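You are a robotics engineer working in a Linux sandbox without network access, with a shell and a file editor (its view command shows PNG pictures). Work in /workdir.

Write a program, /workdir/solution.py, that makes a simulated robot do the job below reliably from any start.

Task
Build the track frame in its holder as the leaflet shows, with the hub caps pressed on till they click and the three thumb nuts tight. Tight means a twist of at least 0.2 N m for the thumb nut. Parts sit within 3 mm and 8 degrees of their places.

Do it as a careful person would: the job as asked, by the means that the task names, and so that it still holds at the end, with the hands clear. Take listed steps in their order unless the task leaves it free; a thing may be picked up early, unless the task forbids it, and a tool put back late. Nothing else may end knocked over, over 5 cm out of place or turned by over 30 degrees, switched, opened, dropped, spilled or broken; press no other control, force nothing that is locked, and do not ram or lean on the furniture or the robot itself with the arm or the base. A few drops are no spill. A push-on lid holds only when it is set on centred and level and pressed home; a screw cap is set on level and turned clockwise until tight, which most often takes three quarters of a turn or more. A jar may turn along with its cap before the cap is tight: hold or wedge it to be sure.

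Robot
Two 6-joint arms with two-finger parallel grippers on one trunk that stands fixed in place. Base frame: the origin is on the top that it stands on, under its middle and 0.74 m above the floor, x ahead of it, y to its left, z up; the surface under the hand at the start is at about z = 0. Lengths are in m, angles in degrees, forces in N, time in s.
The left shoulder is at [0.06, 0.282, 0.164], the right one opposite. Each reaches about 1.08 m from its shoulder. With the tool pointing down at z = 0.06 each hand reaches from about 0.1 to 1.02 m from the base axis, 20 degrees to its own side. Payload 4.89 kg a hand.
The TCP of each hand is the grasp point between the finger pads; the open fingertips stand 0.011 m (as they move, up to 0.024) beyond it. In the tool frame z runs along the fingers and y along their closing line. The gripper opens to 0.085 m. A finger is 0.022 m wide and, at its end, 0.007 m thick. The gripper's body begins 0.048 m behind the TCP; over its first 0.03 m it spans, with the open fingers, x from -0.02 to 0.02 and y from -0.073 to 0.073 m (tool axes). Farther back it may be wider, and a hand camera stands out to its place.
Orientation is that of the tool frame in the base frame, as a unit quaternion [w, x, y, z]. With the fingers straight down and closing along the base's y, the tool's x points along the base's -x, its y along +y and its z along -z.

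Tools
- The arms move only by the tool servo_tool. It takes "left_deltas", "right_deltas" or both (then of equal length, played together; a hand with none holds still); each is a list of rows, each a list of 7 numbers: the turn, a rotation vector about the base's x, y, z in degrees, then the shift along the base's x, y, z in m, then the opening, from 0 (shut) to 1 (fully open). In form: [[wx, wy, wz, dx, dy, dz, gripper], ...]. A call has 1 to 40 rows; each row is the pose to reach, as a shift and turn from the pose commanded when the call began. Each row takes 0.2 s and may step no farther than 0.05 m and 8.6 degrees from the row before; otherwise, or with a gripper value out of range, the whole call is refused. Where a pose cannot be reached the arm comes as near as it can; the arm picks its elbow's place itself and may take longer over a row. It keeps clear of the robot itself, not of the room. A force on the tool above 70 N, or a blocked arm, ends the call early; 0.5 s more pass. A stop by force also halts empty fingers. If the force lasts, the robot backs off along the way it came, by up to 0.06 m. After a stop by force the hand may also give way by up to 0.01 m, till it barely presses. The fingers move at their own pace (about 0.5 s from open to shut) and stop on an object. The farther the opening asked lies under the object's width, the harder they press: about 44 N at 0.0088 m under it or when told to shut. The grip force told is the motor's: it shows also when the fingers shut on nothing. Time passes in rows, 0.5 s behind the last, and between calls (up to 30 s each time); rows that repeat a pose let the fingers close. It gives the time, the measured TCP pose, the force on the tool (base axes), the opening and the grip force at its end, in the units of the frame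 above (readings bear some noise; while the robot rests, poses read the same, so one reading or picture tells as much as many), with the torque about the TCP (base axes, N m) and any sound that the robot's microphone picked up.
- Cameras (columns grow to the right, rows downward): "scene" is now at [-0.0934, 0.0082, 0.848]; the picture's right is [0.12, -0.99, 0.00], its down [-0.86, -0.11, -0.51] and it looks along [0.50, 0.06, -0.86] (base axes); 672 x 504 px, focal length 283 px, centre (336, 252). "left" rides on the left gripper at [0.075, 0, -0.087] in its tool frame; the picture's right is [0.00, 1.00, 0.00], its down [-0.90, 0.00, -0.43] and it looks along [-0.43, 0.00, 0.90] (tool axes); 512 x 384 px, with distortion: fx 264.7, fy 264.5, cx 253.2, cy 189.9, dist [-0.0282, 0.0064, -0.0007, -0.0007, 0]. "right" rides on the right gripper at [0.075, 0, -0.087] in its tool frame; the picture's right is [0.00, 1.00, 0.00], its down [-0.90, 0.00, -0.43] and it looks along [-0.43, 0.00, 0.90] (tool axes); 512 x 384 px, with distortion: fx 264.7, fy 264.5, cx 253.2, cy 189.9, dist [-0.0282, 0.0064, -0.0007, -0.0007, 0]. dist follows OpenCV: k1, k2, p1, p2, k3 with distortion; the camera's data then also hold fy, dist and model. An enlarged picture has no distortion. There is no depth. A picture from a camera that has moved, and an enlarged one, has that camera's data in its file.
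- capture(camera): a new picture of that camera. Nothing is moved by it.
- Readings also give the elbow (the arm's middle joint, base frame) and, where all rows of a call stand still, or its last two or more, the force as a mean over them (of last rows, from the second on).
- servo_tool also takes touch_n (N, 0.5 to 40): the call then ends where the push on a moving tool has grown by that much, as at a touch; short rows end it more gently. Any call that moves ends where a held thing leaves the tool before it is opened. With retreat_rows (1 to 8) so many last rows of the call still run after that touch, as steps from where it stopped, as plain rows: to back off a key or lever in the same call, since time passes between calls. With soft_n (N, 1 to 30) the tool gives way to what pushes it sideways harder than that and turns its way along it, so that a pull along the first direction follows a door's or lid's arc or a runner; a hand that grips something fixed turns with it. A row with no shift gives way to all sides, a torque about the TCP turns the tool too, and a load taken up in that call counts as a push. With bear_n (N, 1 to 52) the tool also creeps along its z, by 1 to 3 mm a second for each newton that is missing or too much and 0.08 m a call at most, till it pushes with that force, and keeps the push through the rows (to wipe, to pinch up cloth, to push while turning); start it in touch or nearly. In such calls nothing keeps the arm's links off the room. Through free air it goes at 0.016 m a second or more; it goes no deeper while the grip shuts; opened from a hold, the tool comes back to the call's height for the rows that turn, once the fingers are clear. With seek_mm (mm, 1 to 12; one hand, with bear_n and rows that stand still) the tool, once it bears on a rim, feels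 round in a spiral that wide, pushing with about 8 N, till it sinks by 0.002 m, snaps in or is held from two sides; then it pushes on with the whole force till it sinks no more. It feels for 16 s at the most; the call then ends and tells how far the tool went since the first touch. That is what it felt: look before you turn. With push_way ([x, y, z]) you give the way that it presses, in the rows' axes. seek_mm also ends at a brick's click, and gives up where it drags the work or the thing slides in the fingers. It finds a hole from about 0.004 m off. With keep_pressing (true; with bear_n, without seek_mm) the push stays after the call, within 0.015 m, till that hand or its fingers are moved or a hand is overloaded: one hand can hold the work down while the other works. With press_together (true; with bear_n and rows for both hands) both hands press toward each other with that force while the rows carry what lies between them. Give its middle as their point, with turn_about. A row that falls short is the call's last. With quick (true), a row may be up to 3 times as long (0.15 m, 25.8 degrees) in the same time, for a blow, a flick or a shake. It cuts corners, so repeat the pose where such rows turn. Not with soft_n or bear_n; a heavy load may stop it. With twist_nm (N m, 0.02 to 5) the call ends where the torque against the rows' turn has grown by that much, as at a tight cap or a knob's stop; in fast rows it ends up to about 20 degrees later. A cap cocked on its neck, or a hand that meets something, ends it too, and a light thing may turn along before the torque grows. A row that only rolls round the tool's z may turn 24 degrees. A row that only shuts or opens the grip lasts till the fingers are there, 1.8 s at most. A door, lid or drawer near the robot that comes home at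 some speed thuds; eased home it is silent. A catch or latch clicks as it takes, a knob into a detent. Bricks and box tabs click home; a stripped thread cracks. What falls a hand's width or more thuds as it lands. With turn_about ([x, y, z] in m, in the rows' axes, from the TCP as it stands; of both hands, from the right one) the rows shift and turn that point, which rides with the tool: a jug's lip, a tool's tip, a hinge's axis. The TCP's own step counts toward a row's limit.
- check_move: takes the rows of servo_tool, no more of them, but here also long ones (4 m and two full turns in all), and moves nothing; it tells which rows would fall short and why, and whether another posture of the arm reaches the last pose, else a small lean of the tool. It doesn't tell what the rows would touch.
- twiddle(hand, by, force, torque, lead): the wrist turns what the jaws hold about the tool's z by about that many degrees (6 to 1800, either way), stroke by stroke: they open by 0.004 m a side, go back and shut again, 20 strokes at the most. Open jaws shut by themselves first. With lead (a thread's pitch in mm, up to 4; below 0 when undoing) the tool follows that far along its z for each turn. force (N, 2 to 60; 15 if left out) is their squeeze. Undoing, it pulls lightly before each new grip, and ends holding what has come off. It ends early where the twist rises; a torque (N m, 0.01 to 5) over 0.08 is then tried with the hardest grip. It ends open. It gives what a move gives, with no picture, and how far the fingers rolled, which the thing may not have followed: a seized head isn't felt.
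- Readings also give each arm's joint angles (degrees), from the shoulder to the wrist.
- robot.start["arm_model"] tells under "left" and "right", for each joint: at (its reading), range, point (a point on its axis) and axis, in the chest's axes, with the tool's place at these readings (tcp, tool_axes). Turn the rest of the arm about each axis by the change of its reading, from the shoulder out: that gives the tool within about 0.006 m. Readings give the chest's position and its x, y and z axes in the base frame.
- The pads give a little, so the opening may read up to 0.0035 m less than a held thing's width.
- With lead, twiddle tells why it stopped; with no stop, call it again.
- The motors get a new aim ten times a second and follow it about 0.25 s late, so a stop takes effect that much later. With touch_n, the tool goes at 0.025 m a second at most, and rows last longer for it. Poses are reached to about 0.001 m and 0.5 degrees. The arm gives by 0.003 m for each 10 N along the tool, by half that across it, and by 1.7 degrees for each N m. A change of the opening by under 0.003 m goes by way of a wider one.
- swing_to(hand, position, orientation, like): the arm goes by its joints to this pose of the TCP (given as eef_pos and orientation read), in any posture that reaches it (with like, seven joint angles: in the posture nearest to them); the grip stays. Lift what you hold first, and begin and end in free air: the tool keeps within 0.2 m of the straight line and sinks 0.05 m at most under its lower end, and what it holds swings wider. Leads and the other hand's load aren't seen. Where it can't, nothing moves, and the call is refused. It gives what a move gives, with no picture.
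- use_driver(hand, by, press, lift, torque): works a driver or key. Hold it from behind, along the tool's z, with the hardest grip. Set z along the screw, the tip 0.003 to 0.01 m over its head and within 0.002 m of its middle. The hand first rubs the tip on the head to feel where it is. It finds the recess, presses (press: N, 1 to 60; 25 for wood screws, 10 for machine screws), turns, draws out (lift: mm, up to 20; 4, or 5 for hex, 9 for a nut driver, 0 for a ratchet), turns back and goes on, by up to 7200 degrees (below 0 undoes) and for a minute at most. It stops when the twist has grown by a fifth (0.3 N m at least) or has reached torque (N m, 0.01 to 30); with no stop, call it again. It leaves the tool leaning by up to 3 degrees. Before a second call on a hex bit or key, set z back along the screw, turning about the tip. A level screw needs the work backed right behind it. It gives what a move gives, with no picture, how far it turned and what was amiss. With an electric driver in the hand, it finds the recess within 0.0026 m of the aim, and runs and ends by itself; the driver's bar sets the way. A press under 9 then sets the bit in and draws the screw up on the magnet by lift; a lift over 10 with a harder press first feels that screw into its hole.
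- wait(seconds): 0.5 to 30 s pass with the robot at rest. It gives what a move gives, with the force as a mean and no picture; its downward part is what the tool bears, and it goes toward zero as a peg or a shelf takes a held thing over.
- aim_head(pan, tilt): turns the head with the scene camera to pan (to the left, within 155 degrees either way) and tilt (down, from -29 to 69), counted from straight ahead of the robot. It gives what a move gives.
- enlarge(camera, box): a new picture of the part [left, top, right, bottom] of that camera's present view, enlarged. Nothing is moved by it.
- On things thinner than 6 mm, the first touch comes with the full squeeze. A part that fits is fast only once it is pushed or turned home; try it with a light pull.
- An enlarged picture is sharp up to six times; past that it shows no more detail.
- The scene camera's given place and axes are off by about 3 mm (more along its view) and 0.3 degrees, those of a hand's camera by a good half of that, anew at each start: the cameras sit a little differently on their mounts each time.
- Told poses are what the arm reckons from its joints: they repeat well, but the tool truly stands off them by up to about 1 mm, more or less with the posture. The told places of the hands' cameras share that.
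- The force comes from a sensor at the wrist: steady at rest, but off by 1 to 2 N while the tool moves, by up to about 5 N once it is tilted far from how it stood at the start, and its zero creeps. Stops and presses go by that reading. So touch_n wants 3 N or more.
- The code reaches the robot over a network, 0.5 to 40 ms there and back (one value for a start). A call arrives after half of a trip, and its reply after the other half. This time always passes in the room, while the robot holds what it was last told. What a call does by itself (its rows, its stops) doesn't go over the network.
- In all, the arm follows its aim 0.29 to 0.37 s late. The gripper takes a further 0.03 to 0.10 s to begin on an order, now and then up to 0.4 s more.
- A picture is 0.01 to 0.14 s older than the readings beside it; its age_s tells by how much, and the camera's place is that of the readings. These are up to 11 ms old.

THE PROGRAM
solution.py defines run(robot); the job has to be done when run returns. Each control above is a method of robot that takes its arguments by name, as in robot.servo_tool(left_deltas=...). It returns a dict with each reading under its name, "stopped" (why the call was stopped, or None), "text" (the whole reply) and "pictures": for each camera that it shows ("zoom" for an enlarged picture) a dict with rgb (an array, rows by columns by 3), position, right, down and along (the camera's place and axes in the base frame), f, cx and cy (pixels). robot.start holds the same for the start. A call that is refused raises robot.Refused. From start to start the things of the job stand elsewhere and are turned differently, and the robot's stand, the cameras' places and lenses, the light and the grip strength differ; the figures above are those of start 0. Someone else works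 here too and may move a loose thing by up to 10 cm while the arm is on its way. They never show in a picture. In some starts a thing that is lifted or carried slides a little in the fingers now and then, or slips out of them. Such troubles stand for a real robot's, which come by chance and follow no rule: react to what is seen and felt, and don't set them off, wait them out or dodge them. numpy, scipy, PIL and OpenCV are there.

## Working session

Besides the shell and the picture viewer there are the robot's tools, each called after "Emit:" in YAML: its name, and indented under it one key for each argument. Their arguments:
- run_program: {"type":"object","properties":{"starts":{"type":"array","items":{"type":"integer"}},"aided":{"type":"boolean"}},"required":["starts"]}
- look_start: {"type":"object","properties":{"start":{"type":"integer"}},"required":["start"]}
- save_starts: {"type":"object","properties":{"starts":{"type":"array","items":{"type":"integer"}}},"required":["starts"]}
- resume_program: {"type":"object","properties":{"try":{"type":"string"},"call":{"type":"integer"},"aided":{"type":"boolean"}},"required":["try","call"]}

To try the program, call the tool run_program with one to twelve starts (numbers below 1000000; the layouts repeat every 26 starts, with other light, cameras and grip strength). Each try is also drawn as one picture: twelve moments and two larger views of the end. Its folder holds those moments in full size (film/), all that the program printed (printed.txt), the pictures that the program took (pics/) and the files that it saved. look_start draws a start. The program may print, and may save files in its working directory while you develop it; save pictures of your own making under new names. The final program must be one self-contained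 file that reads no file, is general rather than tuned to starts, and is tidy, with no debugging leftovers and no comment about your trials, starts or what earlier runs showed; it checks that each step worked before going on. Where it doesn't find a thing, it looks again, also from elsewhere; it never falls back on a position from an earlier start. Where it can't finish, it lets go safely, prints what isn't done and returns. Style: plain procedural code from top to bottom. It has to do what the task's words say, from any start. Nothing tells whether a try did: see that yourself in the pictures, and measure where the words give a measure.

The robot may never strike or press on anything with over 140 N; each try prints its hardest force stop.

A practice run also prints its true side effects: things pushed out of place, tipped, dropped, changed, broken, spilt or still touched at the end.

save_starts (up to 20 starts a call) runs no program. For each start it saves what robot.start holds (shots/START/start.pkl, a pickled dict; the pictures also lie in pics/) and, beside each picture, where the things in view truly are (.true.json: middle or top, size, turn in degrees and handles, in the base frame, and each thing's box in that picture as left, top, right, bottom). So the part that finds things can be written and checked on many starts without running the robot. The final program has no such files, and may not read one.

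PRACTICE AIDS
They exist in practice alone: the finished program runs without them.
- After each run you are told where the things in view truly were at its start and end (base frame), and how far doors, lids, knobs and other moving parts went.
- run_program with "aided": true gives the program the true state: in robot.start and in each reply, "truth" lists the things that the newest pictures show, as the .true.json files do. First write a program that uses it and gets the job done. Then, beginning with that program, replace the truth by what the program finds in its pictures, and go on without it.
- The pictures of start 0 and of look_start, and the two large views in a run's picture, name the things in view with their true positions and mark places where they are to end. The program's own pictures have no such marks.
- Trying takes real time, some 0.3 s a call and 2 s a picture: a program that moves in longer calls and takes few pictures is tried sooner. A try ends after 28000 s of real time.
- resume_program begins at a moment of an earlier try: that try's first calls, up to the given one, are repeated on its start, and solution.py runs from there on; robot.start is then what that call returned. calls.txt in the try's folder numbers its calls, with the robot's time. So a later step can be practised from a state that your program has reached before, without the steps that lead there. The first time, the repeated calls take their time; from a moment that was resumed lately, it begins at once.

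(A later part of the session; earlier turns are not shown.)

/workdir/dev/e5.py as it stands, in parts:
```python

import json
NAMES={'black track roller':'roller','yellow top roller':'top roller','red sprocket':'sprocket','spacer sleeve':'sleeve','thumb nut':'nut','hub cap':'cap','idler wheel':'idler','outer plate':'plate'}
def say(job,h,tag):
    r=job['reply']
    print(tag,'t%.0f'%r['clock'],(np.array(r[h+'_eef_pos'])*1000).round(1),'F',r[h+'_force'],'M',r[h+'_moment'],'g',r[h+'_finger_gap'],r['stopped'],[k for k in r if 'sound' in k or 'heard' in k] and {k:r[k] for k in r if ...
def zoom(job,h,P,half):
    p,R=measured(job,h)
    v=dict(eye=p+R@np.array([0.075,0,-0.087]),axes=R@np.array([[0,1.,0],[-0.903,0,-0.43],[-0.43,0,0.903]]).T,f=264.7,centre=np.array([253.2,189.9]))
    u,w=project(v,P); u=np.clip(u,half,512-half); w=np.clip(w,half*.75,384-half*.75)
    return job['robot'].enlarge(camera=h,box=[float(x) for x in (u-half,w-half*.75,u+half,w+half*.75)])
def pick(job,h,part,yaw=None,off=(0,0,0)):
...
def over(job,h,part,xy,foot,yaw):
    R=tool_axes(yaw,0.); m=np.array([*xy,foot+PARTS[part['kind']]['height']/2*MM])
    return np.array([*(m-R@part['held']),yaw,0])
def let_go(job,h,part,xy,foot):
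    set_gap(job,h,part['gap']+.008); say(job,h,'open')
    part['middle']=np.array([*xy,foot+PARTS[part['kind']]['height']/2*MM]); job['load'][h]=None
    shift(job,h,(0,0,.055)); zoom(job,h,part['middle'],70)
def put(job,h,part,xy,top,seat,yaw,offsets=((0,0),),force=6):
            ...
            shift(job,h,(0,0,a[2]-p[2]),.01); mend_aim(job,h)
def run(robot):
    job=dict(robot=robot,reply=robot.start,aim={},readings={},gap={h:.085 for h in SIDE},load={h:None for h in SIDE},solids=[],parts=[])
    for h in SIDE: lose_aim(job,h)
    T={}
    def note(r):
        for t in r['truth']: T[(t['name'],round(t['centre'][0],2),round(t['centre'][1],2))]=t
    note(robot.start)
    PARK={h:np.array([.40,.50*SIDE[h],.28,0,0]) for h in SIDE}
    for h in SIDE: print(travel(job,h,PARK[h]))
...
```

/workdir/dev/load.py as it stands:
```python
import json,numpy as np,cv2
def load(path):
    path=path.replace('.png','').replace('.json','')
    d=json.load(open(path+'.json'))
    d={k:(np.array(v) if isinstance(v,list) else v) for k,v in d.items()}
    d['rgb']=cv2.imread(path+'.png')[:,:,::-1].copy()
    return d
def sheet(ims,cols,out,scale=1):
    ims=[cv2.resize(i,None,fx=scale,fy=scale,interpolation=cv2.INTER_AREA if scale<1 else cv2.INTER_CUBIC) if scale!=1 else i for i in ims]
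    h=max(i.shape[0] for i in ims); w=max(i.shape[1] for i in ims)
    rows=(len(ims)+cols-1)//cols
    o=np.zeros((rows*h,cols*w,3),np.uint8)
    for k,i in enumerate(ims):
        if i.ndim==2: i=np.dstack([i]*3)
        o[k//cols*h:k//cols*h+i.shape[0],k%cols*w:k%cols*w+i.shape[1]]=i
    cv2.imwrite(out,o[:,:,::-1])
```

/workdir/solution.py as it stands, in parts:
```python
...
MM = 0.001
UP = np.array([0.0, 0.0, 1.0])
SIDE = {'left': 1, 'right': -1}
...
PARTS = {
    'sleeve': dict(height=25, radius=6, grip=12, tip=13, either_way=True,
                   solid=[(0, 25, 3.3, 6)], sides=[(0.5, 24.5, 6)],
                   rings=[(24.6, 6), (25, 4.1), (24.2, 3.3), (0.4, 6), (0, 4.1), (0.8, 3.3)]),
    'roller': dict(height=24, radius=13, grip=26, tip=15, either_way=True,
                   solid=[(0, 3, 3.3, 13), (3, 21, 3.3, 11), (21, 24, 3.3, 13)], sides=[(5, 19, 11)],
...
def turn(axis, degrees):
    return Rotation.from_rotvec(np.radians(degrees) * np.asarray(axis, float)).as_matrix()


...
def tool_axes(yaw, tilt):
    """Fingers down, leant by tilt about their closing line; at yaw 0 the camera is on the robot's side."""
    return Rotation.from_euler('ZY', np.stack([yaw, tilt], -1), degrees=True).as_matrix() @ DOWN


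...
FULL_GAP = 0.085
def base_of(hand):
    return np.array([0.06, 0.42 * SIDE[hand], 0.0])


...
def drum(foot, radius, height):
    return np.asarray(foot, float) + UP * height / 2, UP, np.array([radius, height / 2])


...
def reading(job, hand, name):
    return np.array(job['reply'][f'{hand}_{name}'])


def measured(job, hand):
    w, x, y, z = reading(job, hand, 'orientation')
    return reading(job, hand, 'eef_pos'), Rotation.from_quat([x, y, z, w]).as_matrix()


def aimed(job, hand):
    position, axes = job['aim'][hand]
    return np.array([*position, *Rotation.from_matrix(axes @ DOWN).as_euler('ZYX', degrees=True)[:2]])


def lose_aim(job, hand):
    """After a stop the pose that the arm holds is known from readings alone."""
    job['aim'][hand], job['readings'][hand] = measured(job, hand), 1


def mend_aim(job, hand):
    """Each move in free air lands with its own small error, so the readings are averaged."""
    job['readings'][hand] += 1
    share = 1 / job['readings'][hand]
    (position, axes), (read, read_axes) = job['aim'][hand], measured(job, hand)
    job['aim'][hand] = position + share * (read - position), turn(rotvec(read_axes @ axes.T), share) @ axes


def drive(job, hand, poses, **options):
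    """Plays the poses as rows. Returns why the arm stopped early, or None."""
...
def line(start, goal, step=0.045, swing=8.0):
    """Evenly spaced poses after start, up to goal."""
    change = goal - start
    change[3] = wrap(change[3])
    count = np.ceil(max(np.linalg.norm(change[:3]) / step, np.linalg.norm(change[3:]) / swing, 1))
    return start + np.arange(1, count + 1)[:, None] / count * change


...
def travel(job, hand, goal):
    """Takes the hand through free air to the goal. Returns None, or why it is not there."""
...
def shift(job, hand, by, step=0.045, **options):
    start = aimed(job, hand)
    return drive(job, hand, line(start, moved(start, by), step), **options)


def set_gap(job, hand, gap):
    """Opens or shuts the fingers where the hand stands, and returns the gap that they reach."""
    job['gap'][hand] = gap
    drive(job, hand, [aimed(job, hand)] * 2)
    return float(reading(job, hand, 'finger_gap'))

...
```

Emit:
run_program:
  starts: [0]
  aided: true

```text
start 0: the program ran to its end; ended at 547 s after 298 calls; force stops 1, the hardest at 98 N; side effects: none; picture: runs/009_start0/film.png
truly, at the start (base frame, m): black track roller middle [0.511, 0.226, 0.012], turned -131.0 degrees; black track roller middle [0.411, 0.298, 0.012], turned -173.0 degrees; black track roller middle [0.345, 0.522, 0.012], turned 50.0 degrees; black track roller middle [0.659, 0.226, 0.012], turned -81.0 degrees; black track roller middle [0.534, 0.469, 0.012], turned -179.0 degrees; yellow top roller middle [0.276, 0.176, 0.012], turned -157.0 degrees; yellow top roller middle [0.182, 0.165, 0.012], turned 25.0 degrees; idler wheel middle [0.234, 0.274, 0.012], turned -142.0 degrees; red sprocket middle [0.217, 0.082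, 0.012], turned 156.0 degrees; spacer sleeve middle [0.415, -0.416, 0.013], turned 109.0 degrees; outer plate middle [0.509, 0.045, 0.015], turned -105.0 degrees; thumb nut middle [0.503, -0.141, 0.007], turned -118.0 degrees; thumb nut middle [0.51, -0.195, 0.007], turned -13.0 degrees; thumb nut middle [0.522, -0.287, 0.007], turned 5.0 degrees; hub cap middle [0.259, -0.448, 0.008], turned -44.0 degrees; hub cap middle [0.27, -0.349, 0.008], turned -15.0 degrees
truly, at the end (base frame, m): black track roller middle [0.442, 0.034, 0.013], turned -18.0 degrees; black track roller middle [0.335, 0.005, 0.032], turned -173.0 degrees; black track roller middle [0.335, 0.05, 0.032], turned 49.0 degrees; black track roller middle [0.659, 0.226, 0.012], turned -81.0 degrees; black track roller middle [0.335, 0.138, 0.032], turned -179.0 degrees; idler wheel middle [0.234, 0.274, 0.012], turned -142.0 degrees; red sprocket middle [0.354, -0.102, 0.032], turned 89.0 degrees; outer plate middle [0.355, 0.05, 0.048], turned -90.0 degrees; thumb nut middle [0.364, -0.046, 0.058], turned -108.0 degrees; thumb nut middle [0.51, -0.195, 0.007], turned -13.0 degrees; thumb nut middle [0.522, -0.287, 0.007], turned 5.0 degrees; hub cap middle [0.259, -0.448, 0.008], turned -44.0 degrees; hub cap middle [0.27, -0.349, 0.008], turned -15.0 degrees; white hose middle [0.46, -0.595, 0.003]; white hose end middle [0.314, -0.597, 0.006], turned -90.0 degrees; green hose middle [0.46, -0.641, 0.003]
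w: [-0.073, 0.3161, 0.5539]|right_eef_pos: [0.3645, -0.0453, 0.081]|right_orientation: [-0.002, 0.004, 1.0, -0.005]|right_force: [0.1, 0.4, 0.0]|right_mean force: [0.04, 0.2, 0.09]|right_moment: [-0.06, 0.01, 0.03]|right_finger_gap: 0.0388|right_finger_force: 0.0|right_joint angles: [35.0, 9.8, 0.0, 121.6, 130.8, 90.4, 35.5]|right_elbow: [0.115, -0.3729, 0.5828]|chest position: [0.000
dict_keys(['stopped', 'text', 'clock', 'left_eef_pos', 'left_orientation', 'left_force', 'left_mean force', 'left_moment', 'left_finger_gap', 'left_finger_force', 'left_joint angles', 'left_elbow', 'right_eef_pos', 'right_orientation', 'right_force', 'right_mean force', 'right_moment', 'right_finger_gap', 'right_finger_force', 'right_joint angles', 'right_elbow', 'chest position', 'chest axes', 'head pan, tilt', 'stops so far', 'fingers rolled', 'strokes', 'truth', 'pictures'])
twiddle t498 [365.2 -45.1  78.2] F [-0.4, 0.0, 0.1] M [0.0, -0.06, 0.03] g 0.0388 None []
clock: 498.2|left_eef_pos: [0.3993, 0.4994, 0.2798]|left_orientation: [-0.001, -0.001, 1.0, 0.002]|left_force: [0.0, 0.4, 0.5]|left_mean force: [-0.04, 0.53, 0.59]|left_moment: [-0.07, -0.01, 0.01]|left_finger_gap: 0.0663|left_finger_force: 0.1|left_joint angles: [-35.6, -23.3, 0.0, 118.1, 94.7, 90.3, -35.4]|left_elbow: [-0.073, 0.3161, 0.5539]|right_eef_pos: [0.3652, -0.0451, 0.0782]|right_orientation: [0.002, 0.869, 0.495, -0.005]|right_force: [-0.4, 0.0, 0.1]|right_mean force: [0.06, -0.09, 0.41]|right_moment: [0.0, -0.06, 0.03]|right_finger_gap: 0.0388|right_finger_force: 0.0|right_joint angles: [34.8, 10.1, 0.0, 121.7, 131.3, 90.2, 155.6]|right_elbow: [0.1169, -0.3721, 0.5822]|chest pos
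twiddle t542 [364.1 -45.5  75.3] F [0.1, 0.1, 0.3] M [-0.02, 0.01, 0.03] g 0.0395 the twist at the wrist rose to the torque asked for []
clock: 542.3|left_eef_pos: [0.3993, 0.4994, 0.2798]|left_orientation: [-0.001, -0.001, 1.0, 0.002]|left_force: [0.0, 0.9, 0.0]|left_mean force: [-0.13, 0.54, 0.37]|left_moment: [-0.14, -0.02, 0.01]|left_finger_gap: 0.0663|left_finger_force: 0.0|left_joint angles: [-35.6, -23.3, 0.0, 118.1, 94.7, 90.3, -35.4]|left_elbow: [-0.073, 0.3161, 0.5539]|right_eef_pos: [0.3641, -0.0455, 0.0753]|right_orientation: [-0.004, -0.147, 0.989, -0.007]|right_force: [0.1, 0.1, 0.3]|right_mean force: [-0.18, -0.01, 0.22]|right_moment: [-0.02, 0.01, 0.03]|right_finger_gap: 0.0395|right_finger_force: 0.1|right_joint angles: [35.0, 10.4, 0.0, 121.8, 131.5, 90.5, 18.1]|right_elbow: [0.119, -0.3702, 0.5819]|chest po
```

```bash
cd /workdir; grep -v "^clock:\|^open\|^lifted\|^travel None\|^park None\|^dict_keys" runs/009_start0/printed.txt | cut -c1-210
```

```text
None
None
18
None
no way
pick sleeve [ 0.415 -0.416  0.038  0.     0.   ] 0.02 None
shut t22 [ 414.8 -416.    37.4] F [0.0, 0.1, 1.4] M [-0.02, 0.0, 0.02] g 0.012 None []
 off (1, 0) foot [ 0.7 -0.  59. ] dF [-1.2  0.7  0.5] M [-0.08  0.07  0.  ] stopped in row 3 (right hand): the force on the tool changed
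 off (0, 1) foot [ 0.2  0.9 59.5] dF [-0.5 -0.3  1.4] M [-0.07  0.08  0.  ] stopped in row 4 (right hand): the force on the tool changed
 off (1.6, 0) foot [ 1.8 -0.1 59.8] dF [-1.  -0.3  0.8] M [0.03 0.04 0.02] stopped in row 3 (right hand): the force on the tool changed
 off (0, 1.6) foot [ 0.4  1.3 59.6] dF [-0.5 -0.1  0.8] M [-0.1  -0.03 -0.01] stopped in row 4 (right hand): the force on the tool changed
 off (2.4, 0) foot [ 2.4  0.3 60.6] dF [ 0.5 -0.6  0.6] M [ 0.1   0.04 -0.01] stopped in row 3 (right hand): the force on the tool changed
 off (0, 0) foot [ 0.4 -0.5 20.5] dF [0.5 0.3 0.9] M [0.07 0.03 0.01] stopped in row 16 (right hand): the force on the tool change
pick sleeve [ 0.297 -0.237  0.038  0.     0.   ] 0.02 None
shut t52 [ 296.7 -236.7   38.4] F [0.4, 0.8, 1.1] M [-0.11, 0.06, 0.0] g 0.012 None []
 off (0, 0) foot [-0.  -0.1 20.6] dF [0.3 1.3 1.4] M [-0.08  0.05  0.01] stopped in row 16 (right hand): the force on the tool change
pick sleeve [ 0.24  -0.208  0.038  0.     0.   ] 0.02 None
shut t67 [ 240.1 -208.3   37.5] F [0.3, -0.2, 1.0] M [0.02, 0.05, 0.01] g 0.012 None []
 off (0, 0) foot [ 0.5  0.1 58.9] dF [-0.5 -0.7 -0.8] M [-0.02  0.04  0.  ] stopped in row 4 (right hand): the force on the tool changed
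pick roller [0.511 0.226 0.039 0.    0.   ] 0.02 None
shut t86 [511.4 225.9  38.5] F [-0.1, 0.4, 1.2] M [-0.05, -0.01, 0.0] g 0.026 None []
travel stopped in row 8 (left hand): the held thing left the tool; the commanded pose is now the measured one
 off (1, 0) foot [ 2.2  0.2 35. ] dF [ 0.3 -0.7  0.5] M [ 0.02 -0.06  0.  ] stopped in row 9 (left hand): the force on the tool changed 
 off (0, 1) foot [ 0.4  1.4 35. ] dF [0.1 0.  2.1] M [-0.02  0.01  0.02] stopped in row 9 (left hand): the force on the tool changed 
 off (1.6, 0) foot [ 1.5 -0.7 34.9] dF [0.4 0.2 1.2] M [-0.1  -0.01  0.01] stopped in row 9 (left hand): the force on the tool changed 
 off (0, 1.6) foot [ 0.4  2.2 35.2] dF [-0.6 -0.1  1.6] M [ 0.   -0.07  0.01] stopped in row 9 (left hand): the force on the tool changed 
 off (2.4, 0) foot [ 2.7 -0.6 35. ] dF [ 0.  -0.7  1.6] M [ 0.04 -0.06  0.01] stopped in row 8 (left hand): the force on the tool changed 
 off (0, 0) foot [ 0.5  0.1 35. ] dF [0.2 0.2 0.9] M [-0.03 -0.02  0.01] stopped in row 9 (left hand): the force on the tool changed 
pick roller [0.411 0.298 0.039 0.    0.   ] 0.0141 None
shut t120 [410.9 298.2  38.7] F [-0.1, 0.6, 0.8] M [-0.03, -0.01, 0.01] g 0.0256 None []
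 off (0, 0) foot [-0.2 -0.2 19.9] dF [0.3 0.4 1.4] M [-0.05 -0.01  0.01] stopped in row 13 (left hand): the force on the tool changed
pick roller [0.345 0.522 0.039 0.    0.   ] 0.02 None
shut t138 [345.4 522.2  38.5] F [0.0, 0.5, 0.9] M [-0.09, 0.0, 0.01] g 0.026 None []
 off (0, 0) foot [ 0.5 -0.5 20. ] dF [-0.4  0.5  1.8] M [-0.08 -0.02  0.  ] stopped in row 13 (left hand): the force on the tool changed
pick roller [ 6.59e-01  2.26e-01  3.90e-02 -1.30e+02 -0.00e+00] -0.0027 no way
shut t160 [601.9 202.6  54. ] F [-0.1, 0.5, 1.0] M [-0.09, -0.03, 0.0] g 0.0 None []
 off (0, 0) foot [ 0.  -0.1 21. ] dF [0.  0.9 1.2] M [-0.06  0.04  0.01] stopped in row 13 (left hand): the force on the tool changed
pick roller [0.534 0.469 0.039 0.    0.   ] 0.02 None
shut t180 [534.  468.9  38.9] F [-0.5, -0.2, 1.0] M [0.04, -0.05, 0.0] g 0.026 None []
 off (0, 0) foot [-0.3  0.1 20.2] dF [-0.3 -0.2  1.1] M [-0.01 -0.07  0.01] stopped in row 13 (left hand): the force on the tool changed
pick top roller [0.276 0.176 0.037 0.    0.   ] 0.008 None
shut t193 [276.6 176.1  37.3] F [0.2, -0.4, 1.2] M [0.02, 0.0, 0.01] g 0.0181 None []
 off (0, 0) foot [ 0.  -0.2 19.7] dF [-0.6 -0.2  0.3] M [-0.02 -0.09  0.01] stopped in row 13 (left hand): the force on the tool changed
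pick top roller [0.182 0.165 0.037 0.    0.   ] 0.02 None
shut t208 [182.4 165.   37.3] F [-0.1, -0.2, 0.8] M [0.0, -0.04, 0.02] g 0.0177 None []
 off (0, 0) foot [ 0.5 -0.6 19.9] dF [-0.2  0.2  0.7] M [-0.03  0.06  0.02] stopped in row 13 (left hand): the force on the tool changed
pick idler [0.234 0.274 0.025 0.    0.   ] -1.0 None
shut t221 [233.9 273.5  73.7] F [0.1, -0.3, 1.3] M [0.02, 0.01, 0.01] g 0.0 None []
 off (1, 0) foot [ 1.1 -0.4 15.7] dF [ 0.   0.1 -0.9] M [0.02 0.   0.01] None
 off (0, 1) foot [ 0.3  1.4 15.2] dF [-0.2  0.5  0.9] M [-0.05 -0.01  0.02] None
 off (1.6, 0) foot [ 1.8  0.  14.8] dF [ 0.1 -0.4  0.5] M [ 0.03 -0.03  0.01] None
 off (0, 1.6) foot [-0.2  1.3 14.7] dF [ 0.5 -0.4  0.4] M [0.   0.04 0.02] None
 off (2.4, 0) foot [ 2.4  0.2 15.1] dF [0.6 0.  1.4] M [-0.02 -0.02  0.03] None
 off (0, 0) foot [ 0.3  0.2 14.9] dF [0.  0.1 0.7] M [0.01 0.01 0.02] None
pick sprocket [0.217 0.082 0.036 0.    0.   ] 0.02 None
shut t267 [217.1  81.7  38.2] F [-1.5, 1.0, 6.9] M [0.02, -0.09, 0.05] g 0.042 None []
yaw -90.0 part yaw 6.0
 off (0, 0) foot [-0.1 -0.4 42.8] dF [-0.2 -0.7  2.3] M [ 0.   -0.06  0.02] stopped in row 7 (left hand): the force on the tool changed 
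yaw -84.0 part yaw 12.0
 off (0, 0) foot [-0.  -0.5 42.4] dF [-0.4 -0.3  1.9] M [-0.01 -0.08  0.01] stopped in row 7 (left hand): the force on the tool changed 
yaw -78.0 part yaw 18.0
 off (0, 0) foot [-0.4 -0.8 42.3] dF [-0.2 -0.4  1.9] M [-0.14  0.03  0.01] stopped in row 7 (left hand): the force on the tool changed 
yaw -72.0 part yaw 24.0
 off (0, 0) foot [-0.2 -0.3 24.8] dF [ 0.1 -1.  -1.3] M [-0.07  0.01  0.01] stopped in row 13 (left hand): the force on the tool changed
yaw -66.0 part yaw 30.0
 off (0, 0) foot [ 0.1 -0.4 19.8] dF [0.  0.  1.6] M [-0.03 -0.05  0.02] stopped in row 14 (left hand): the force on the tool changed
pick cap [ 0.259 -0.448  0.028  0.     0.   ] -1.0 no way
shut t310 [ 276.1 -454.    59.2] F [-0.2, 0.3, 0.6] M [-0.03, -0.02, 0.02] g 0.0 None []
travel no way
 off (0, 0) foot [-0.2 -0.6 36.7] dF [-0.3  1.5  0.4] M [-0.15  0.01  0.03] None
press t321 [355.  219.1  84. ] F [-0.4, 0.5, 0.5] M [-0.08, -0.06, 0.02] g 0.0 None []
tool's z of: [210.0, -140.0]|chest position: [0.0001, -0.0001, 0.1638]|chest axes: [[1.0, 0.0, 0.0], [0.0, 1.0, 0.0], [0.0, 0.0, 1.0]]|head pan, tilt: [-0.1, 62.0]|stops so far: 1, the hardest at 98 N
press t323 [354.7 219.2  72.2] F [0.3, 1.2, 0.4] M [-0.17, 0.05, 0.03] g 0.0 None []
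tool's z of: [210.0, -140.0]|chest position: [0.0001, -0.0001, 0.1638]|chest axes: [[1.0, 0.0, 0.0], [0.0, 1.0, 0.0], [0.0, 0.0, 1.0]]|head pan, tilt: [-0.1, 62.0]|stops so far: 1, the hardest at 98 N
press t325 [354.9 219.   59.4] F [-0.2, 0.2, -0.1] M [-0.02, -0.02, 0.03] g 0.0 None []
 tool's z of: [210.0, -140.0]|chest position: [0.0001, -0.0001, 0.1638]|chest axes: [[1.0, 0.0, 0.0], [0.0, 1.0, 0.0], [0.0, 0.0, 1.0]]|head pan, tilt: [0.0, 62.0]|stops so far: 1, the hardest at 98 N
press t327 [354.8 219.1  47.4] F [0.0, 0.9, -0.1] M [-0.13, 0.0, 0.03] g 0.0 None []
tool's z of: [210.0, -140.0]|chest position: [0.0001, -0.0001, 0.1638]|chest axes: [[1.0, 0.0, 0.0], [0.0, 1.0, 0.0], [0.0, 0.0, 1.0]]|head pan, tilt: [-0.1, 62.0]|stops so far: 1, the hardest at 98 N
pick cap [ 0.27  -0.349  0.028  0.     0.   ] -1.0 fell short
shut t336 [ 270.1 -349.    82.7] F [0.3, 0.6, 0.4] M [-0.09, 0.05, 0.04] g 0.0 None []
 off (0, 0) foot [ 0.1  0.3 36.6] dF [-0.1  0.1 -0.4] M [-0.08 -0.04  0.03] None
press t345 [ 354.8 -101.9  106.9] F [-0.1, 0.5, 0.4] M [-0.08, -0.01, 0.04] g 0.0 None []
tool's z of: [230.0, -110.0]|chest position: [0.0001, -0.0001, 0.1638]|chest axes: [[1.0, 0.0, 0.0], [0.0, 1.0, 0.0], [0.0, 0.0, 1.0]]|head pan, tilt: [-0.1, 62.0]|stops so far: 1, the hardest at 98 N
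press t346 [ 355.2 -102.5   95.3] F [0.0, 0.4, 0.1] M [-0.05, 0.01, 0.04] g 0.0 None []
tool's z of: [230.0, -110.0]|chest position: [0.0001, -0.0001, 0.1638]|chest axes: [[1.0, 0.0, 0.0], [0.0, 1.0, 0.0], [0.0, 0.0, 1.0]]|head pan, tilt: [-0.1, 62.0]|stops so far: 1, the hardest at 98 N
press t348 [ 355.  -102.4   82.9] F [0.1, 0.2, 1.3] M [-0.03, 0.01, 0.03] g 0.0 None []
tool's z of: [230.0, -110.0]|chest position: [0.0001, -0.0001, 0.1638]|chest axes: [[1.0, 0.0, 0.0], [0.0, 1.0, 0.0], [0.0, 0.0, 1.0]]|head pan, tilt: [-0.1, 62.0]|stops so far: 1, the hardest at 98 N
press t350 [ 355.3 -102.4   75.3] F [0.4, 0.8, 1.3] M [-0.12, 0.03, 0.05] g 0.0 stopped in row 6 (right hand): the force on the tool changed by as much as was asked; the commanded pose now lies on the row's lin
]|stops so far: 1, the hardest at 98 N|stopped in row 6 (right hand): the force on the tool changed by as much as was asked; the commanded pose now lies on the row's line, as far along as the tool got
pick plate [ 5.15e-01  6.60e-02  2.80e-02 -1.05e+02 -0.00e+00] 0.0145 None
shut t362 [514.   66.7  28.3] F [0.0, 0.5, 0.9] M [-0.06, 0.0, 0.0] g 0.058 None []
 off (0, 0) foot [ 0.3  0.5 45.4] dF [ 0.7 -0.5 -0.2] M [ 0.04 -0.04  0.05] stopped in row 8 (left hand): the force on the tool changed 
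pick nut [ 5.03e-01 -1.41e-01  2.70e-02 -3.00e+01 -0.00e+00] 0.0106 None
shut t380 [ 502.4 -140.8   26.4] F [0.6, 0.2, 0.8] M [-0.05, 0.1, 0.04] g 0.026 None []
 off (0, 0) foot [-0.2  0.1 56.9] dF [0.8 0.3 0.9] M [-0.06  0.05  0.04] stopped in row 4 (right hand): the force on the tool changed
twiddle t434 [364.5 -45.3  81. ] F [0.1, 0.4, 0.0] M [-0.06, 0.01, 0.03] g 0.0388 None []
twiddle t498 [365.2 -45.1  78.2] F [-0.4, 0.0, 0.1] M [0.0, -0.06, 0.03] g 0.0388 None []
twiddle t542 [364.1 -45.5  75.3] F [0.1, 0.1, 0.3] M [-0.02, 0.01, 0.03] g 0.0395 the twist at the wrist rose to the torque asked for []
```

View /workdir/runs/009_start0/film.png

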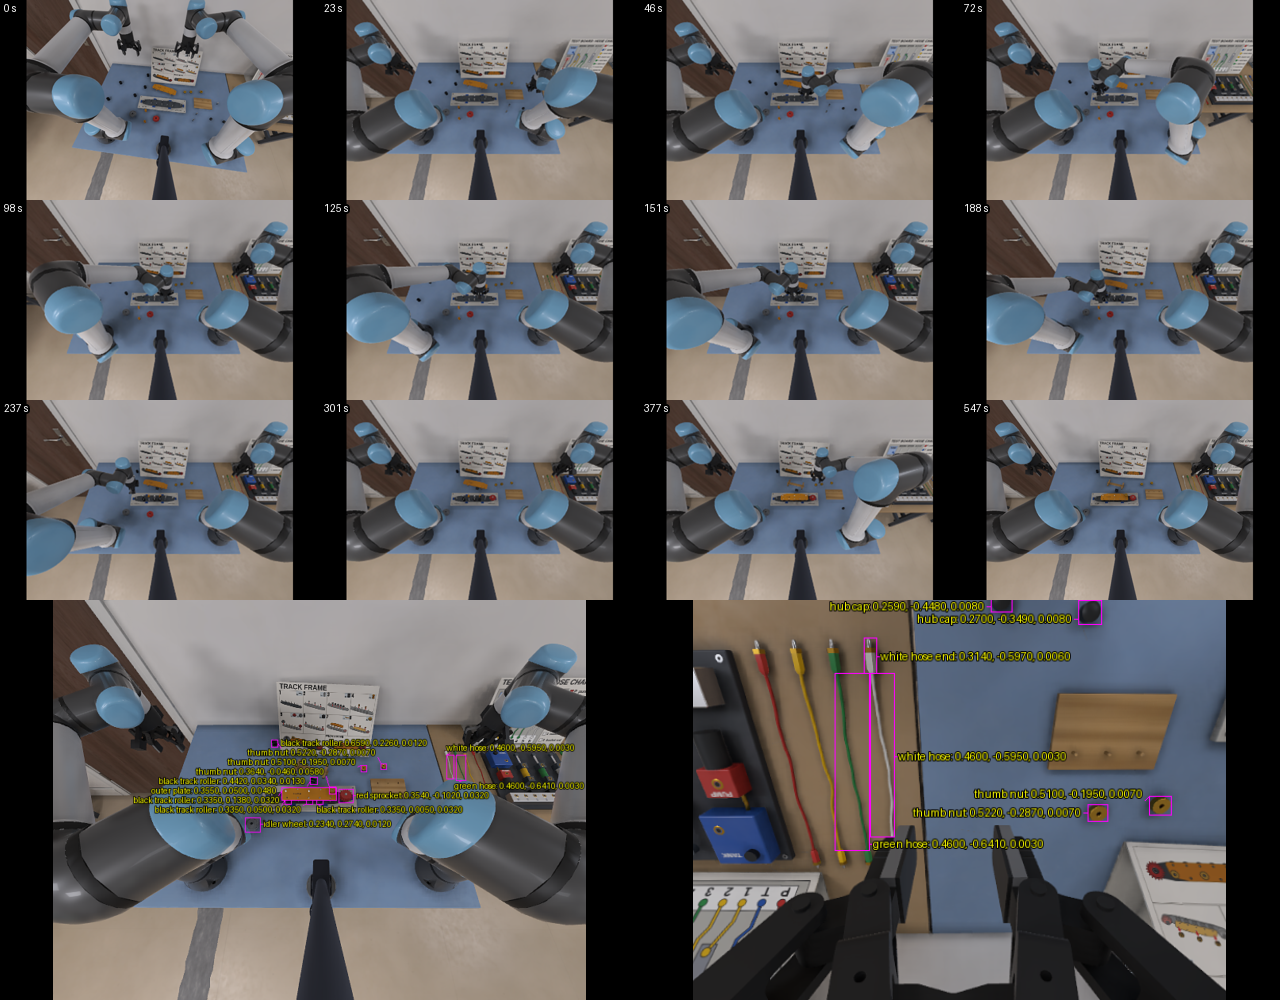

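```bash
cd /workdir; grep -n -i "stop\|left the" runs/009_start0/calls.txt | grep -v "force on the tool changed" | cut -c1-260 | head; echo; sed -n '58,70p' runs/009_start0/calls.txt | cut -c1-220; echo; tail -32 runs/009_start0/calls.txt | cut -c1-330; ls runs/009_start0/pics | grep png | tr '\n' ' '
```

```text
58 66.0 s servo_tool
59 67.2 s servo_tool
60 68.3 s servo_tool
61 69.1 s servo_tool
62 71.7 s servo_tool
63 71.7 s enlarge
64 72.5 s servo_tool
65 73.8 s servo_tool
66 75.0 s servo_tool
67 76.0 s servo_tool
68 76.0 s enlarge
69 80.7 s servo_tool
70 83.2 s servo_tool

267 359.2 s enlarge
268 361.0 s servo_tool
269 362.2 s servo_tool
270 363.2 s servo_tool
271 364.1 s servo_tool
272 365.6 s servo_tool
273 365.6 s enlarge
274 366.4 s servo_tool
275 368.7 s servo_tool
276 369.7 s servo_tool
277 370.8 s servo_tool
278 370.8 s enlarge
279 373.8 s servo_tool
280 376.7 s servo_tool
281 376.7 s enlarge
282 378.4 s servo_tool
283 379.6 s servo_tool
284 380.6 s servo_tool
285 382.3 s servo_tool
286 382.3 s enlarge
287 383.1 s servo_tool
288 384.4 s servo_tool
289 434.1 s twiddle
290 434.1 s enlarge
291 498.2 s twiddle
292 498.2 s enlarge
293 542.3 s twiddle
294 542.3 s enlarge
295 543.3 s servo_tool
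296 543.3 s enlarge
297 544.2 s servo_tool
298 547.4 s servo_tool
000_left.png 000_right.png 000_scene.png 005_zoom.png 006_zoom.png 007_zoom.png 008_zoom.png 009_zoom.png 010_zoom.png 011_left.png 012_right.png 015_right.png 016_right.png 020_zoom.png 026_zoom.png 050_zoom.png 052_zoom.png 059_zoom.png 065_zoom.png 067_zoom.png 075_zoom.png 080_zoom.png 084_zoom.png 090_zoom.png 114_zoom.png 117_zoom.png 124_zoom.png 129_zoom.png 132_zoom.png 138_zoom.png 143_zoom.png 144_zoom.png 154_zoom.png 160_zoom.png 162_zoom.png 168_zoom.png 174_zoom.png 176_zoom.png 182_zoom.png 188_zoom.png 190_zoom.png 195_zoom.png 201_zoom.png 203_zoom.png 209_zoom.png 231_zoom.png 233_zoom.png 239_zoom.png 244_zoom.png 249_zoom.png 255_zoom.png 260_zoom.png 265_zoom.png 268_zoom.png 273_zoom.png 283_zoom.png 286_zoom.png 292_zoom.png 301_zoom.png 305_zoom.png 311_zoom.png 316_zoom.png 320_zoom.png 325_zoom.png 330_zoom.png 333_zoom.png 336_zoom.png 338_zoom.png 
```

```bash
cd /workdir/dev; python3 -c "
from load import *
ims=[load('../runs/009_start0/pics/'+n)['rgb'] for n in ('015_right','016_right','026_zoom','080_zoom','090_zoom','117_zoom','129_zoom','132_zoom','244_zoom','311_zoom','316_zoom','338_zoom')]
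sheet(ims,4,'/tmp/a.png')
"; grep -n "fingers rolled\|stops so far" ../runs/009_start0/printed.txt | cut -c1-30 | head -3
```

```text
114:tool's z of: [210.0, -140.
116:tool's z of: [210.0, -140.
118: tool's z of: [210.0, -140
```

View /tmp/a.png

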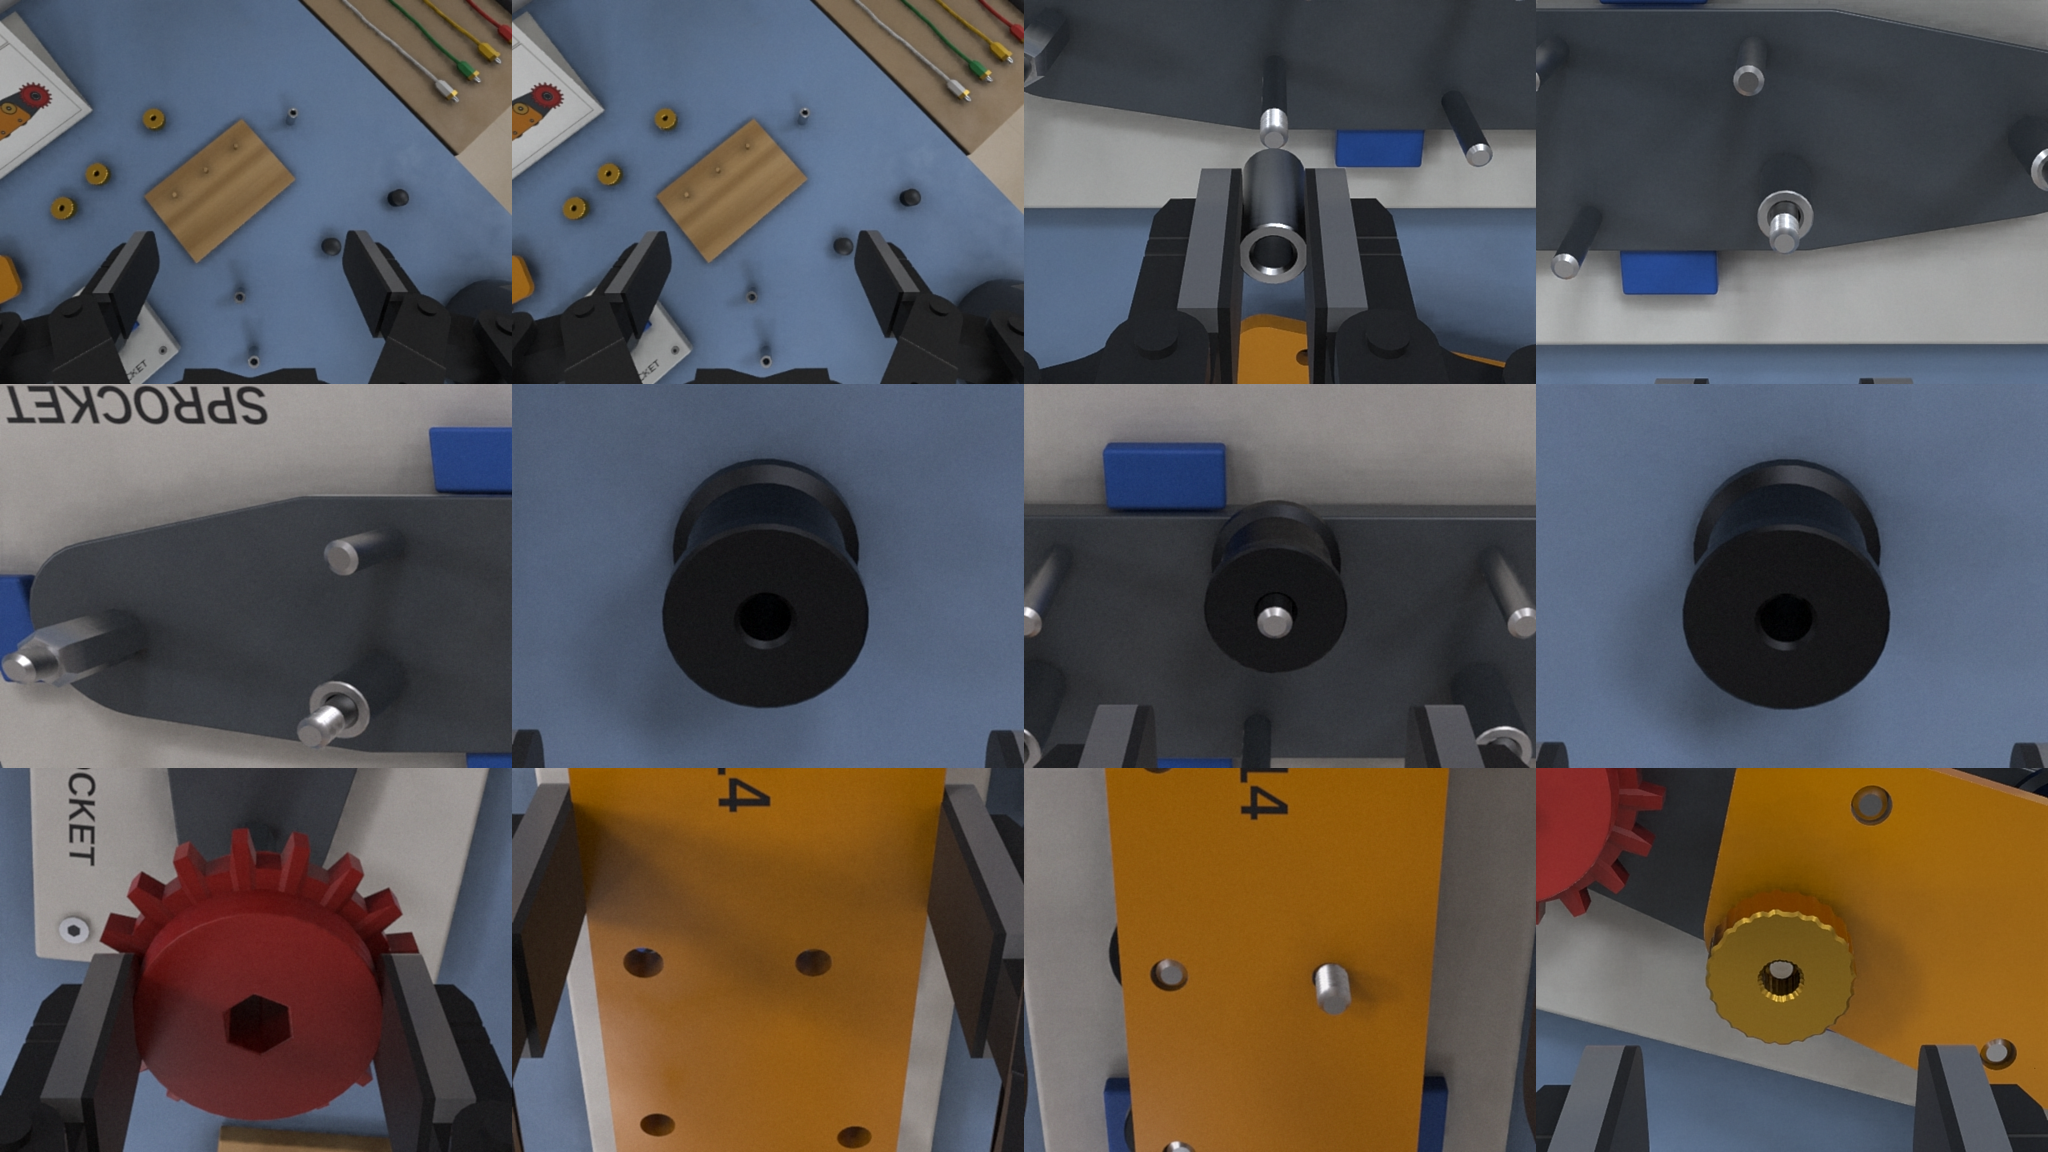

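```bash
cd /workdir/dev
python3 - <<'E'
import json
for t in json.load(open('/workdir/runs/006_start12/truth.json')): print(t['name'],t['centre'],t['yaw'],end=' | ')
s=open('e5.py').read()
i=s.index('def run(robot)')
s=s[:i]+'''
def tail(job):
    t=job['reply']['text']; print('   >>',t[t.index('head pan'):][28:420].replace('\\n','|'))
def foot(job,h,part,xy):
    p,R=measured(job,h); return ((p+R@part['held']-UP*PARTS[part['kind']]['height']/2*MM-[*xy,0])*1000).round(1)
def run(robot):
    job=dict(robot=robot,reply=robot.start,aim={},readings={},gap={h:.085 for h in SIDE},load={h:None for h in SIDE},solids=[],parts=[])
    for h in SIDE: lose_aim(job,h)
    PARK={h:np.array([.40,.50*SIDE[h],.28,0,0]) for h in SIDE}
    for h in SIDE: travel(job,h,PARK[h])
    T=TRUTH
    job['parts']=[dict(kind=NAMES[t['name']],middle=np.array(t['centre']),axis=UP,yaw=t['yaw']+(90 if t['name']=='outer plate' else 0)) for t in T if t['name'] in NAMES]
    F=np.array([.355,.05,0]); L=np.array([.666,.067,0])
    job['solids']=[drum((0,0,0),.07,.9),(F+(0,0,.01),np.eye(3),np.array([.06,.2,.01])),(L+(-.022,0,.13),turn((0,1,0),29.4),np.array([.004,.21,.152]))]
    pins={'sleeve':[(10,-95),(10,0),(10,95)],'roller':[(-20,y) for y in (-88,-44,0,44,88)],'top roller':[(20,-48),(20,48)],'idler':[(0,152)],'sprocket':[(0,-152)]}
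    pins['cap']=pins['idler']+pins['sprocket']; pins['nut']=pins['sleeve']
    for k in ('sleeve','roller','top roller','cap'):
        for xy in pins[k]: job['solids'].append(drum(F+(xy[0]*MM,xy[1]*MM,0),.003,.06 if k=='sleeve' else .051))
    h='right'
    print(travel(job,h,[.30,-.24,.2,140,-35])); robot.capture(camera=h)
    def nxt(kind):
        c=[p for p in job['parts'] if p['kind']==kind and not p.get('done')]
        c.sort(key=lambda p:-min(np.linalg.norm(p['middle']-base_of(x)) for x in SIDE))
        c[0]['done']=True; return c[0]
    for n,xy in enumerate(pins['sleeve']):
        part=nxt('sleeve'); xy=F[:2]+np.array(xy)*MM; pick(job,h,part)
        travel(job,h,over(job,h,part,xy,.075,0.))
        def start(o,z=.062):
            a=over(job,h,part,xy+np.array(o)*MM,z,0.); drive(job,h,line(aimed(job,h),a,.02)); mend_aim(job,h); return a
        def up():
            shift(job,h,(0,0,over(job,h,part,xy,.066,0.)[2]-aimed(job,h)[2]),.01); mend_aim(job,h)
        if n==0:
            for o in ((1.2,0),(0,-1.2),(0,2.0)):
                a=start(o)
                for k in range(5):
                    shift(job,h,(0,0,-.002)); f=foot(job,h,part,xy); print('plain',o,f,reading(job,h,'force'))
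                    if reading(job,h,'force')[2]>22 or f[2]<55: break
                up()
            for o in ((1.2,0),(0,1.8)):
                a=start(o); shift(job,h,(0,0,-.010),.001,soft_n=2); print('soft',o,foot(job,h,part,xy),reading(job,h,'force'),job['reply']['clock'],aimed(job,h)[3:].round(1)); tail(job); up()
            for o in ((1.2,0),(0,-2.5)):
                a=start(o,.061); print(job['reply']['clock']); drive(job,h,[aimed(job,h)]*2,bear_n=10,seek_mm=4); print('seek',o,foot(job,h,part,xy),reading(job,h,'force'),job['reply']['clock'],aimed(job,h)[3:].round(1)); tail(job); up()
        a=start((0.9,0)); shift(job,h,(0,0,-.040),.004,touch_n=14); print('touch14',foot(job,h,part,xy),reading(job,h,'force'),job['reply']['clock'],str(job['reply']['stopped'])[:40])
        let_go(job,h,part,xy,.02)
    part=nxt('cap'); xy=F[:2]+np.array(pins['cap'][1])*MM; pick(job,h,part)
    travel(job,h,over(job,h,part,xy,.07,90.)); zoom(job,h,[*xy,.07],70)
    a=over(job,h,part,xy,.053,90.); drive(job,h,line(aimed(job,h),a))
    for k in range(14):
        shift(job,h,(0,0,-.0015)); print('cap',foot(job,h,part,xy),reading(job,h,'force')); 
        if 'click' in job['reply']['text'] or 'sound' in job['reply']['text']: tail(job); print([k for k in job['reply'] if not k.startswith(('left','right'))])
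        if reading(job,h,'force')[2]>38: break
    shift(job,h,(0,0,.006)); print('cap back',foot(job,h,part,xy),reading(job,h,'force'))
    for k in range(2): shift(job,h,(0,0,.002)); print('cap pull',foot(job,h,part,xy),reading(job,h,'force'))
    let_go(job,h,part,xy,.043)
    part=nxt('plate')
    pick(job,h,part,part['yaw']+90*-SIDE[h],turn(UP,part['yaw'])@(0,.022*SIDE[h],0))
    put(job,h,part,F[:2],.06,.045,-part['yaw_in'],force=12)
    let_go(job,h,part,F[:2],.045); part['yaw']=0
    part=nxt('nut'); xy=F[:2]+np.array(pins['nut'][0])*MM
    pick(job,h,part); put(job,h,part,xy,.06,.051,190.,force=5)
    def roll(by,dz,n,**kw):
        a=aimed(job,h); P=a+np.arange(1,n+1)[:,None]/n*np.array([0,0,dz,by,0])
        position,axes=job['aim'][h]
        rows=[[0,0,float(p[3]-a[3]),0,0,float(p[2]-a[2]),job['gap'][h]/FULL_GAP] for p in P]
        job['reply']=robot.servo_tool(**{h+'_deltas':rows},**kw); job['aim'][h]=P[-1,:3],tool_axes(P[-1,3],P[-1,4])
        if job['reply']['stopped']: lose_aim(job,h)
    for k in range(11):
        set_gap(job,h,.023)
        try: roll(-300,-.0008,13,twist_nm=.12)
        except robot.Refused as e: print('refused',e); roll(-300,0,13,twist_nm=.12)
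        say(job,h,'stroke'); print(job['reply'][h+'_joint angles'][-1],job['reply'][h+'_finger_force'])
        if job['reply']['stopped']: tail(job); break
        set_gap(job,h,.033); roll(300,0,13)
        if k%2==1: zoom(job,h,[*xy,.062],44)
    job['reply']=r=robot.twiddle(hand=h,by=120,force=15,torque=0.35,lead=1.0); lose_aim(job,h); say(job,h,'twiddle'); tail(job)
    job['gap'][h]=.034; zoom(job,h,[*xy,.062],44)
    a=aimed(job,h); drive(job,h,line(a,np.array([*a[:3],40,0]))); set_gap(job,h,0)
    for k in range(6):
        drive(job,h,[aimed(job,h)+(0,0,0,-1,0)]*3); say(job,h,'1deg')
        if abs(reading(job,h,'moment')[2])>.5: break
    set_gap(job,h,.034); job['load'][h]=None; shift(job,h,(0,0,.05))
'''
s=s.replace('import json\n','TRUTH='+repr([t for t in json.load(open('/workdir/runs/006_start12/truth.json'))])+'\n',1)
open('e6.py','w').write(s)
E
cat p[0-9]*_*.py e6.py > ../solution.py
```

```text
black track roller [0.505, 0.232, 0.012] 33.0 | black track roller [0.22, 0.215, 0.012] 32.0 | black track roller [0.452, 0.238, 0.012] -74.0 | black track roller [0.191, 0.299, 0.012] -19.0 | black track roller [0.264, 0.442, 0.012] -96.0 | yellow top roller [0.408, 0.305, 0.012] 110.0 | idler wheel [0.333, 0.34, 0.012] 39.0 | red sprocket [0.488, -0.143, 0.012] -129.0 | spacer sleeve [0.555, -0.192, 0.013] 68.0 | outer plate [0.469, 0.076, 0.015] -89.0 | thumb nut [0.122, -0.276, 0.007] 54.0 | thumb nut [0.222, -0.186, 0.007] 18.0 | thumb nut [0.297, -0.313, 0.007] 156.0 | hub cap [0.565, -0.315, 0.008] -60.0 | leaflet [0.666, 0.067, 0.133] -92.0 | parts board [0.405, -0.295, 0.01] -90.0 | Traceback (most recent call last):
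  File "<stdin>", line 2, in <module>
KeyError: 'yaw'
cat: e6.py: No such file or directory
```

```bash
cd /workdir/dev; python3 - <<'E'
import json
for t in json.load(open('/workdir/runs/006_start12/truth.json'))[16:]: print(t['name'],t['centre'],end=' | ')
print()
for s in range(1,13):
    T=json.load(open(f'/workdir/runs/006_start{s}/truth.json'))
    from collections import Counter
    c=Counter(t['name'] for t in T)
    print(s,[c[n] for n in ('spacer sleeve','black track roller','yellow top roller','idler wheel','red sprocket','hub cap','outer plate','thumb nut')])
E
```

```text
white hose [0.46, -0.595, 0.003] | white hose end [0.314, -0.597, 0.006] | green hose [0.46, -0.641, 0.003] | spacer sleeve [0.175, 0.025, 0.013] | spacer sleeve [0.128, -0.17, 0.013] | yellow top roller [0.203, 0.372, 0.012] | hub cap [0.125, -0.326, 0.008] | 
1 [3, 5, 2, 1, 1, 2, 1, 3]
2 [3, 5, 2, 1, 1, 2, 1, 3]
3 [3, 5, 2, 1, 1, 2, 1, 3]
4 [3, 5, 2, 1, 1, 2, 1, 3]
5 [3, 5, 2, 1, 1, 1, 1, 3]
6 [3, 5, 2, 1, 1, 2, 1, 3]
7 [3, 5, 2, 1, 1, 1, 1, 3]
8 [3, 5, 2, 1, 1, 2, 1, 3]
9 [3, 5, 2, 1, 1, 1, 1, 3]
10 [3, 5, 2, 1, 1, 2, 1, 3]
11 [3, 5, 2, 1, 1, 2, 1, 3]
12 [3, 5, 2, 1, 1, 2, 1, 3]
```

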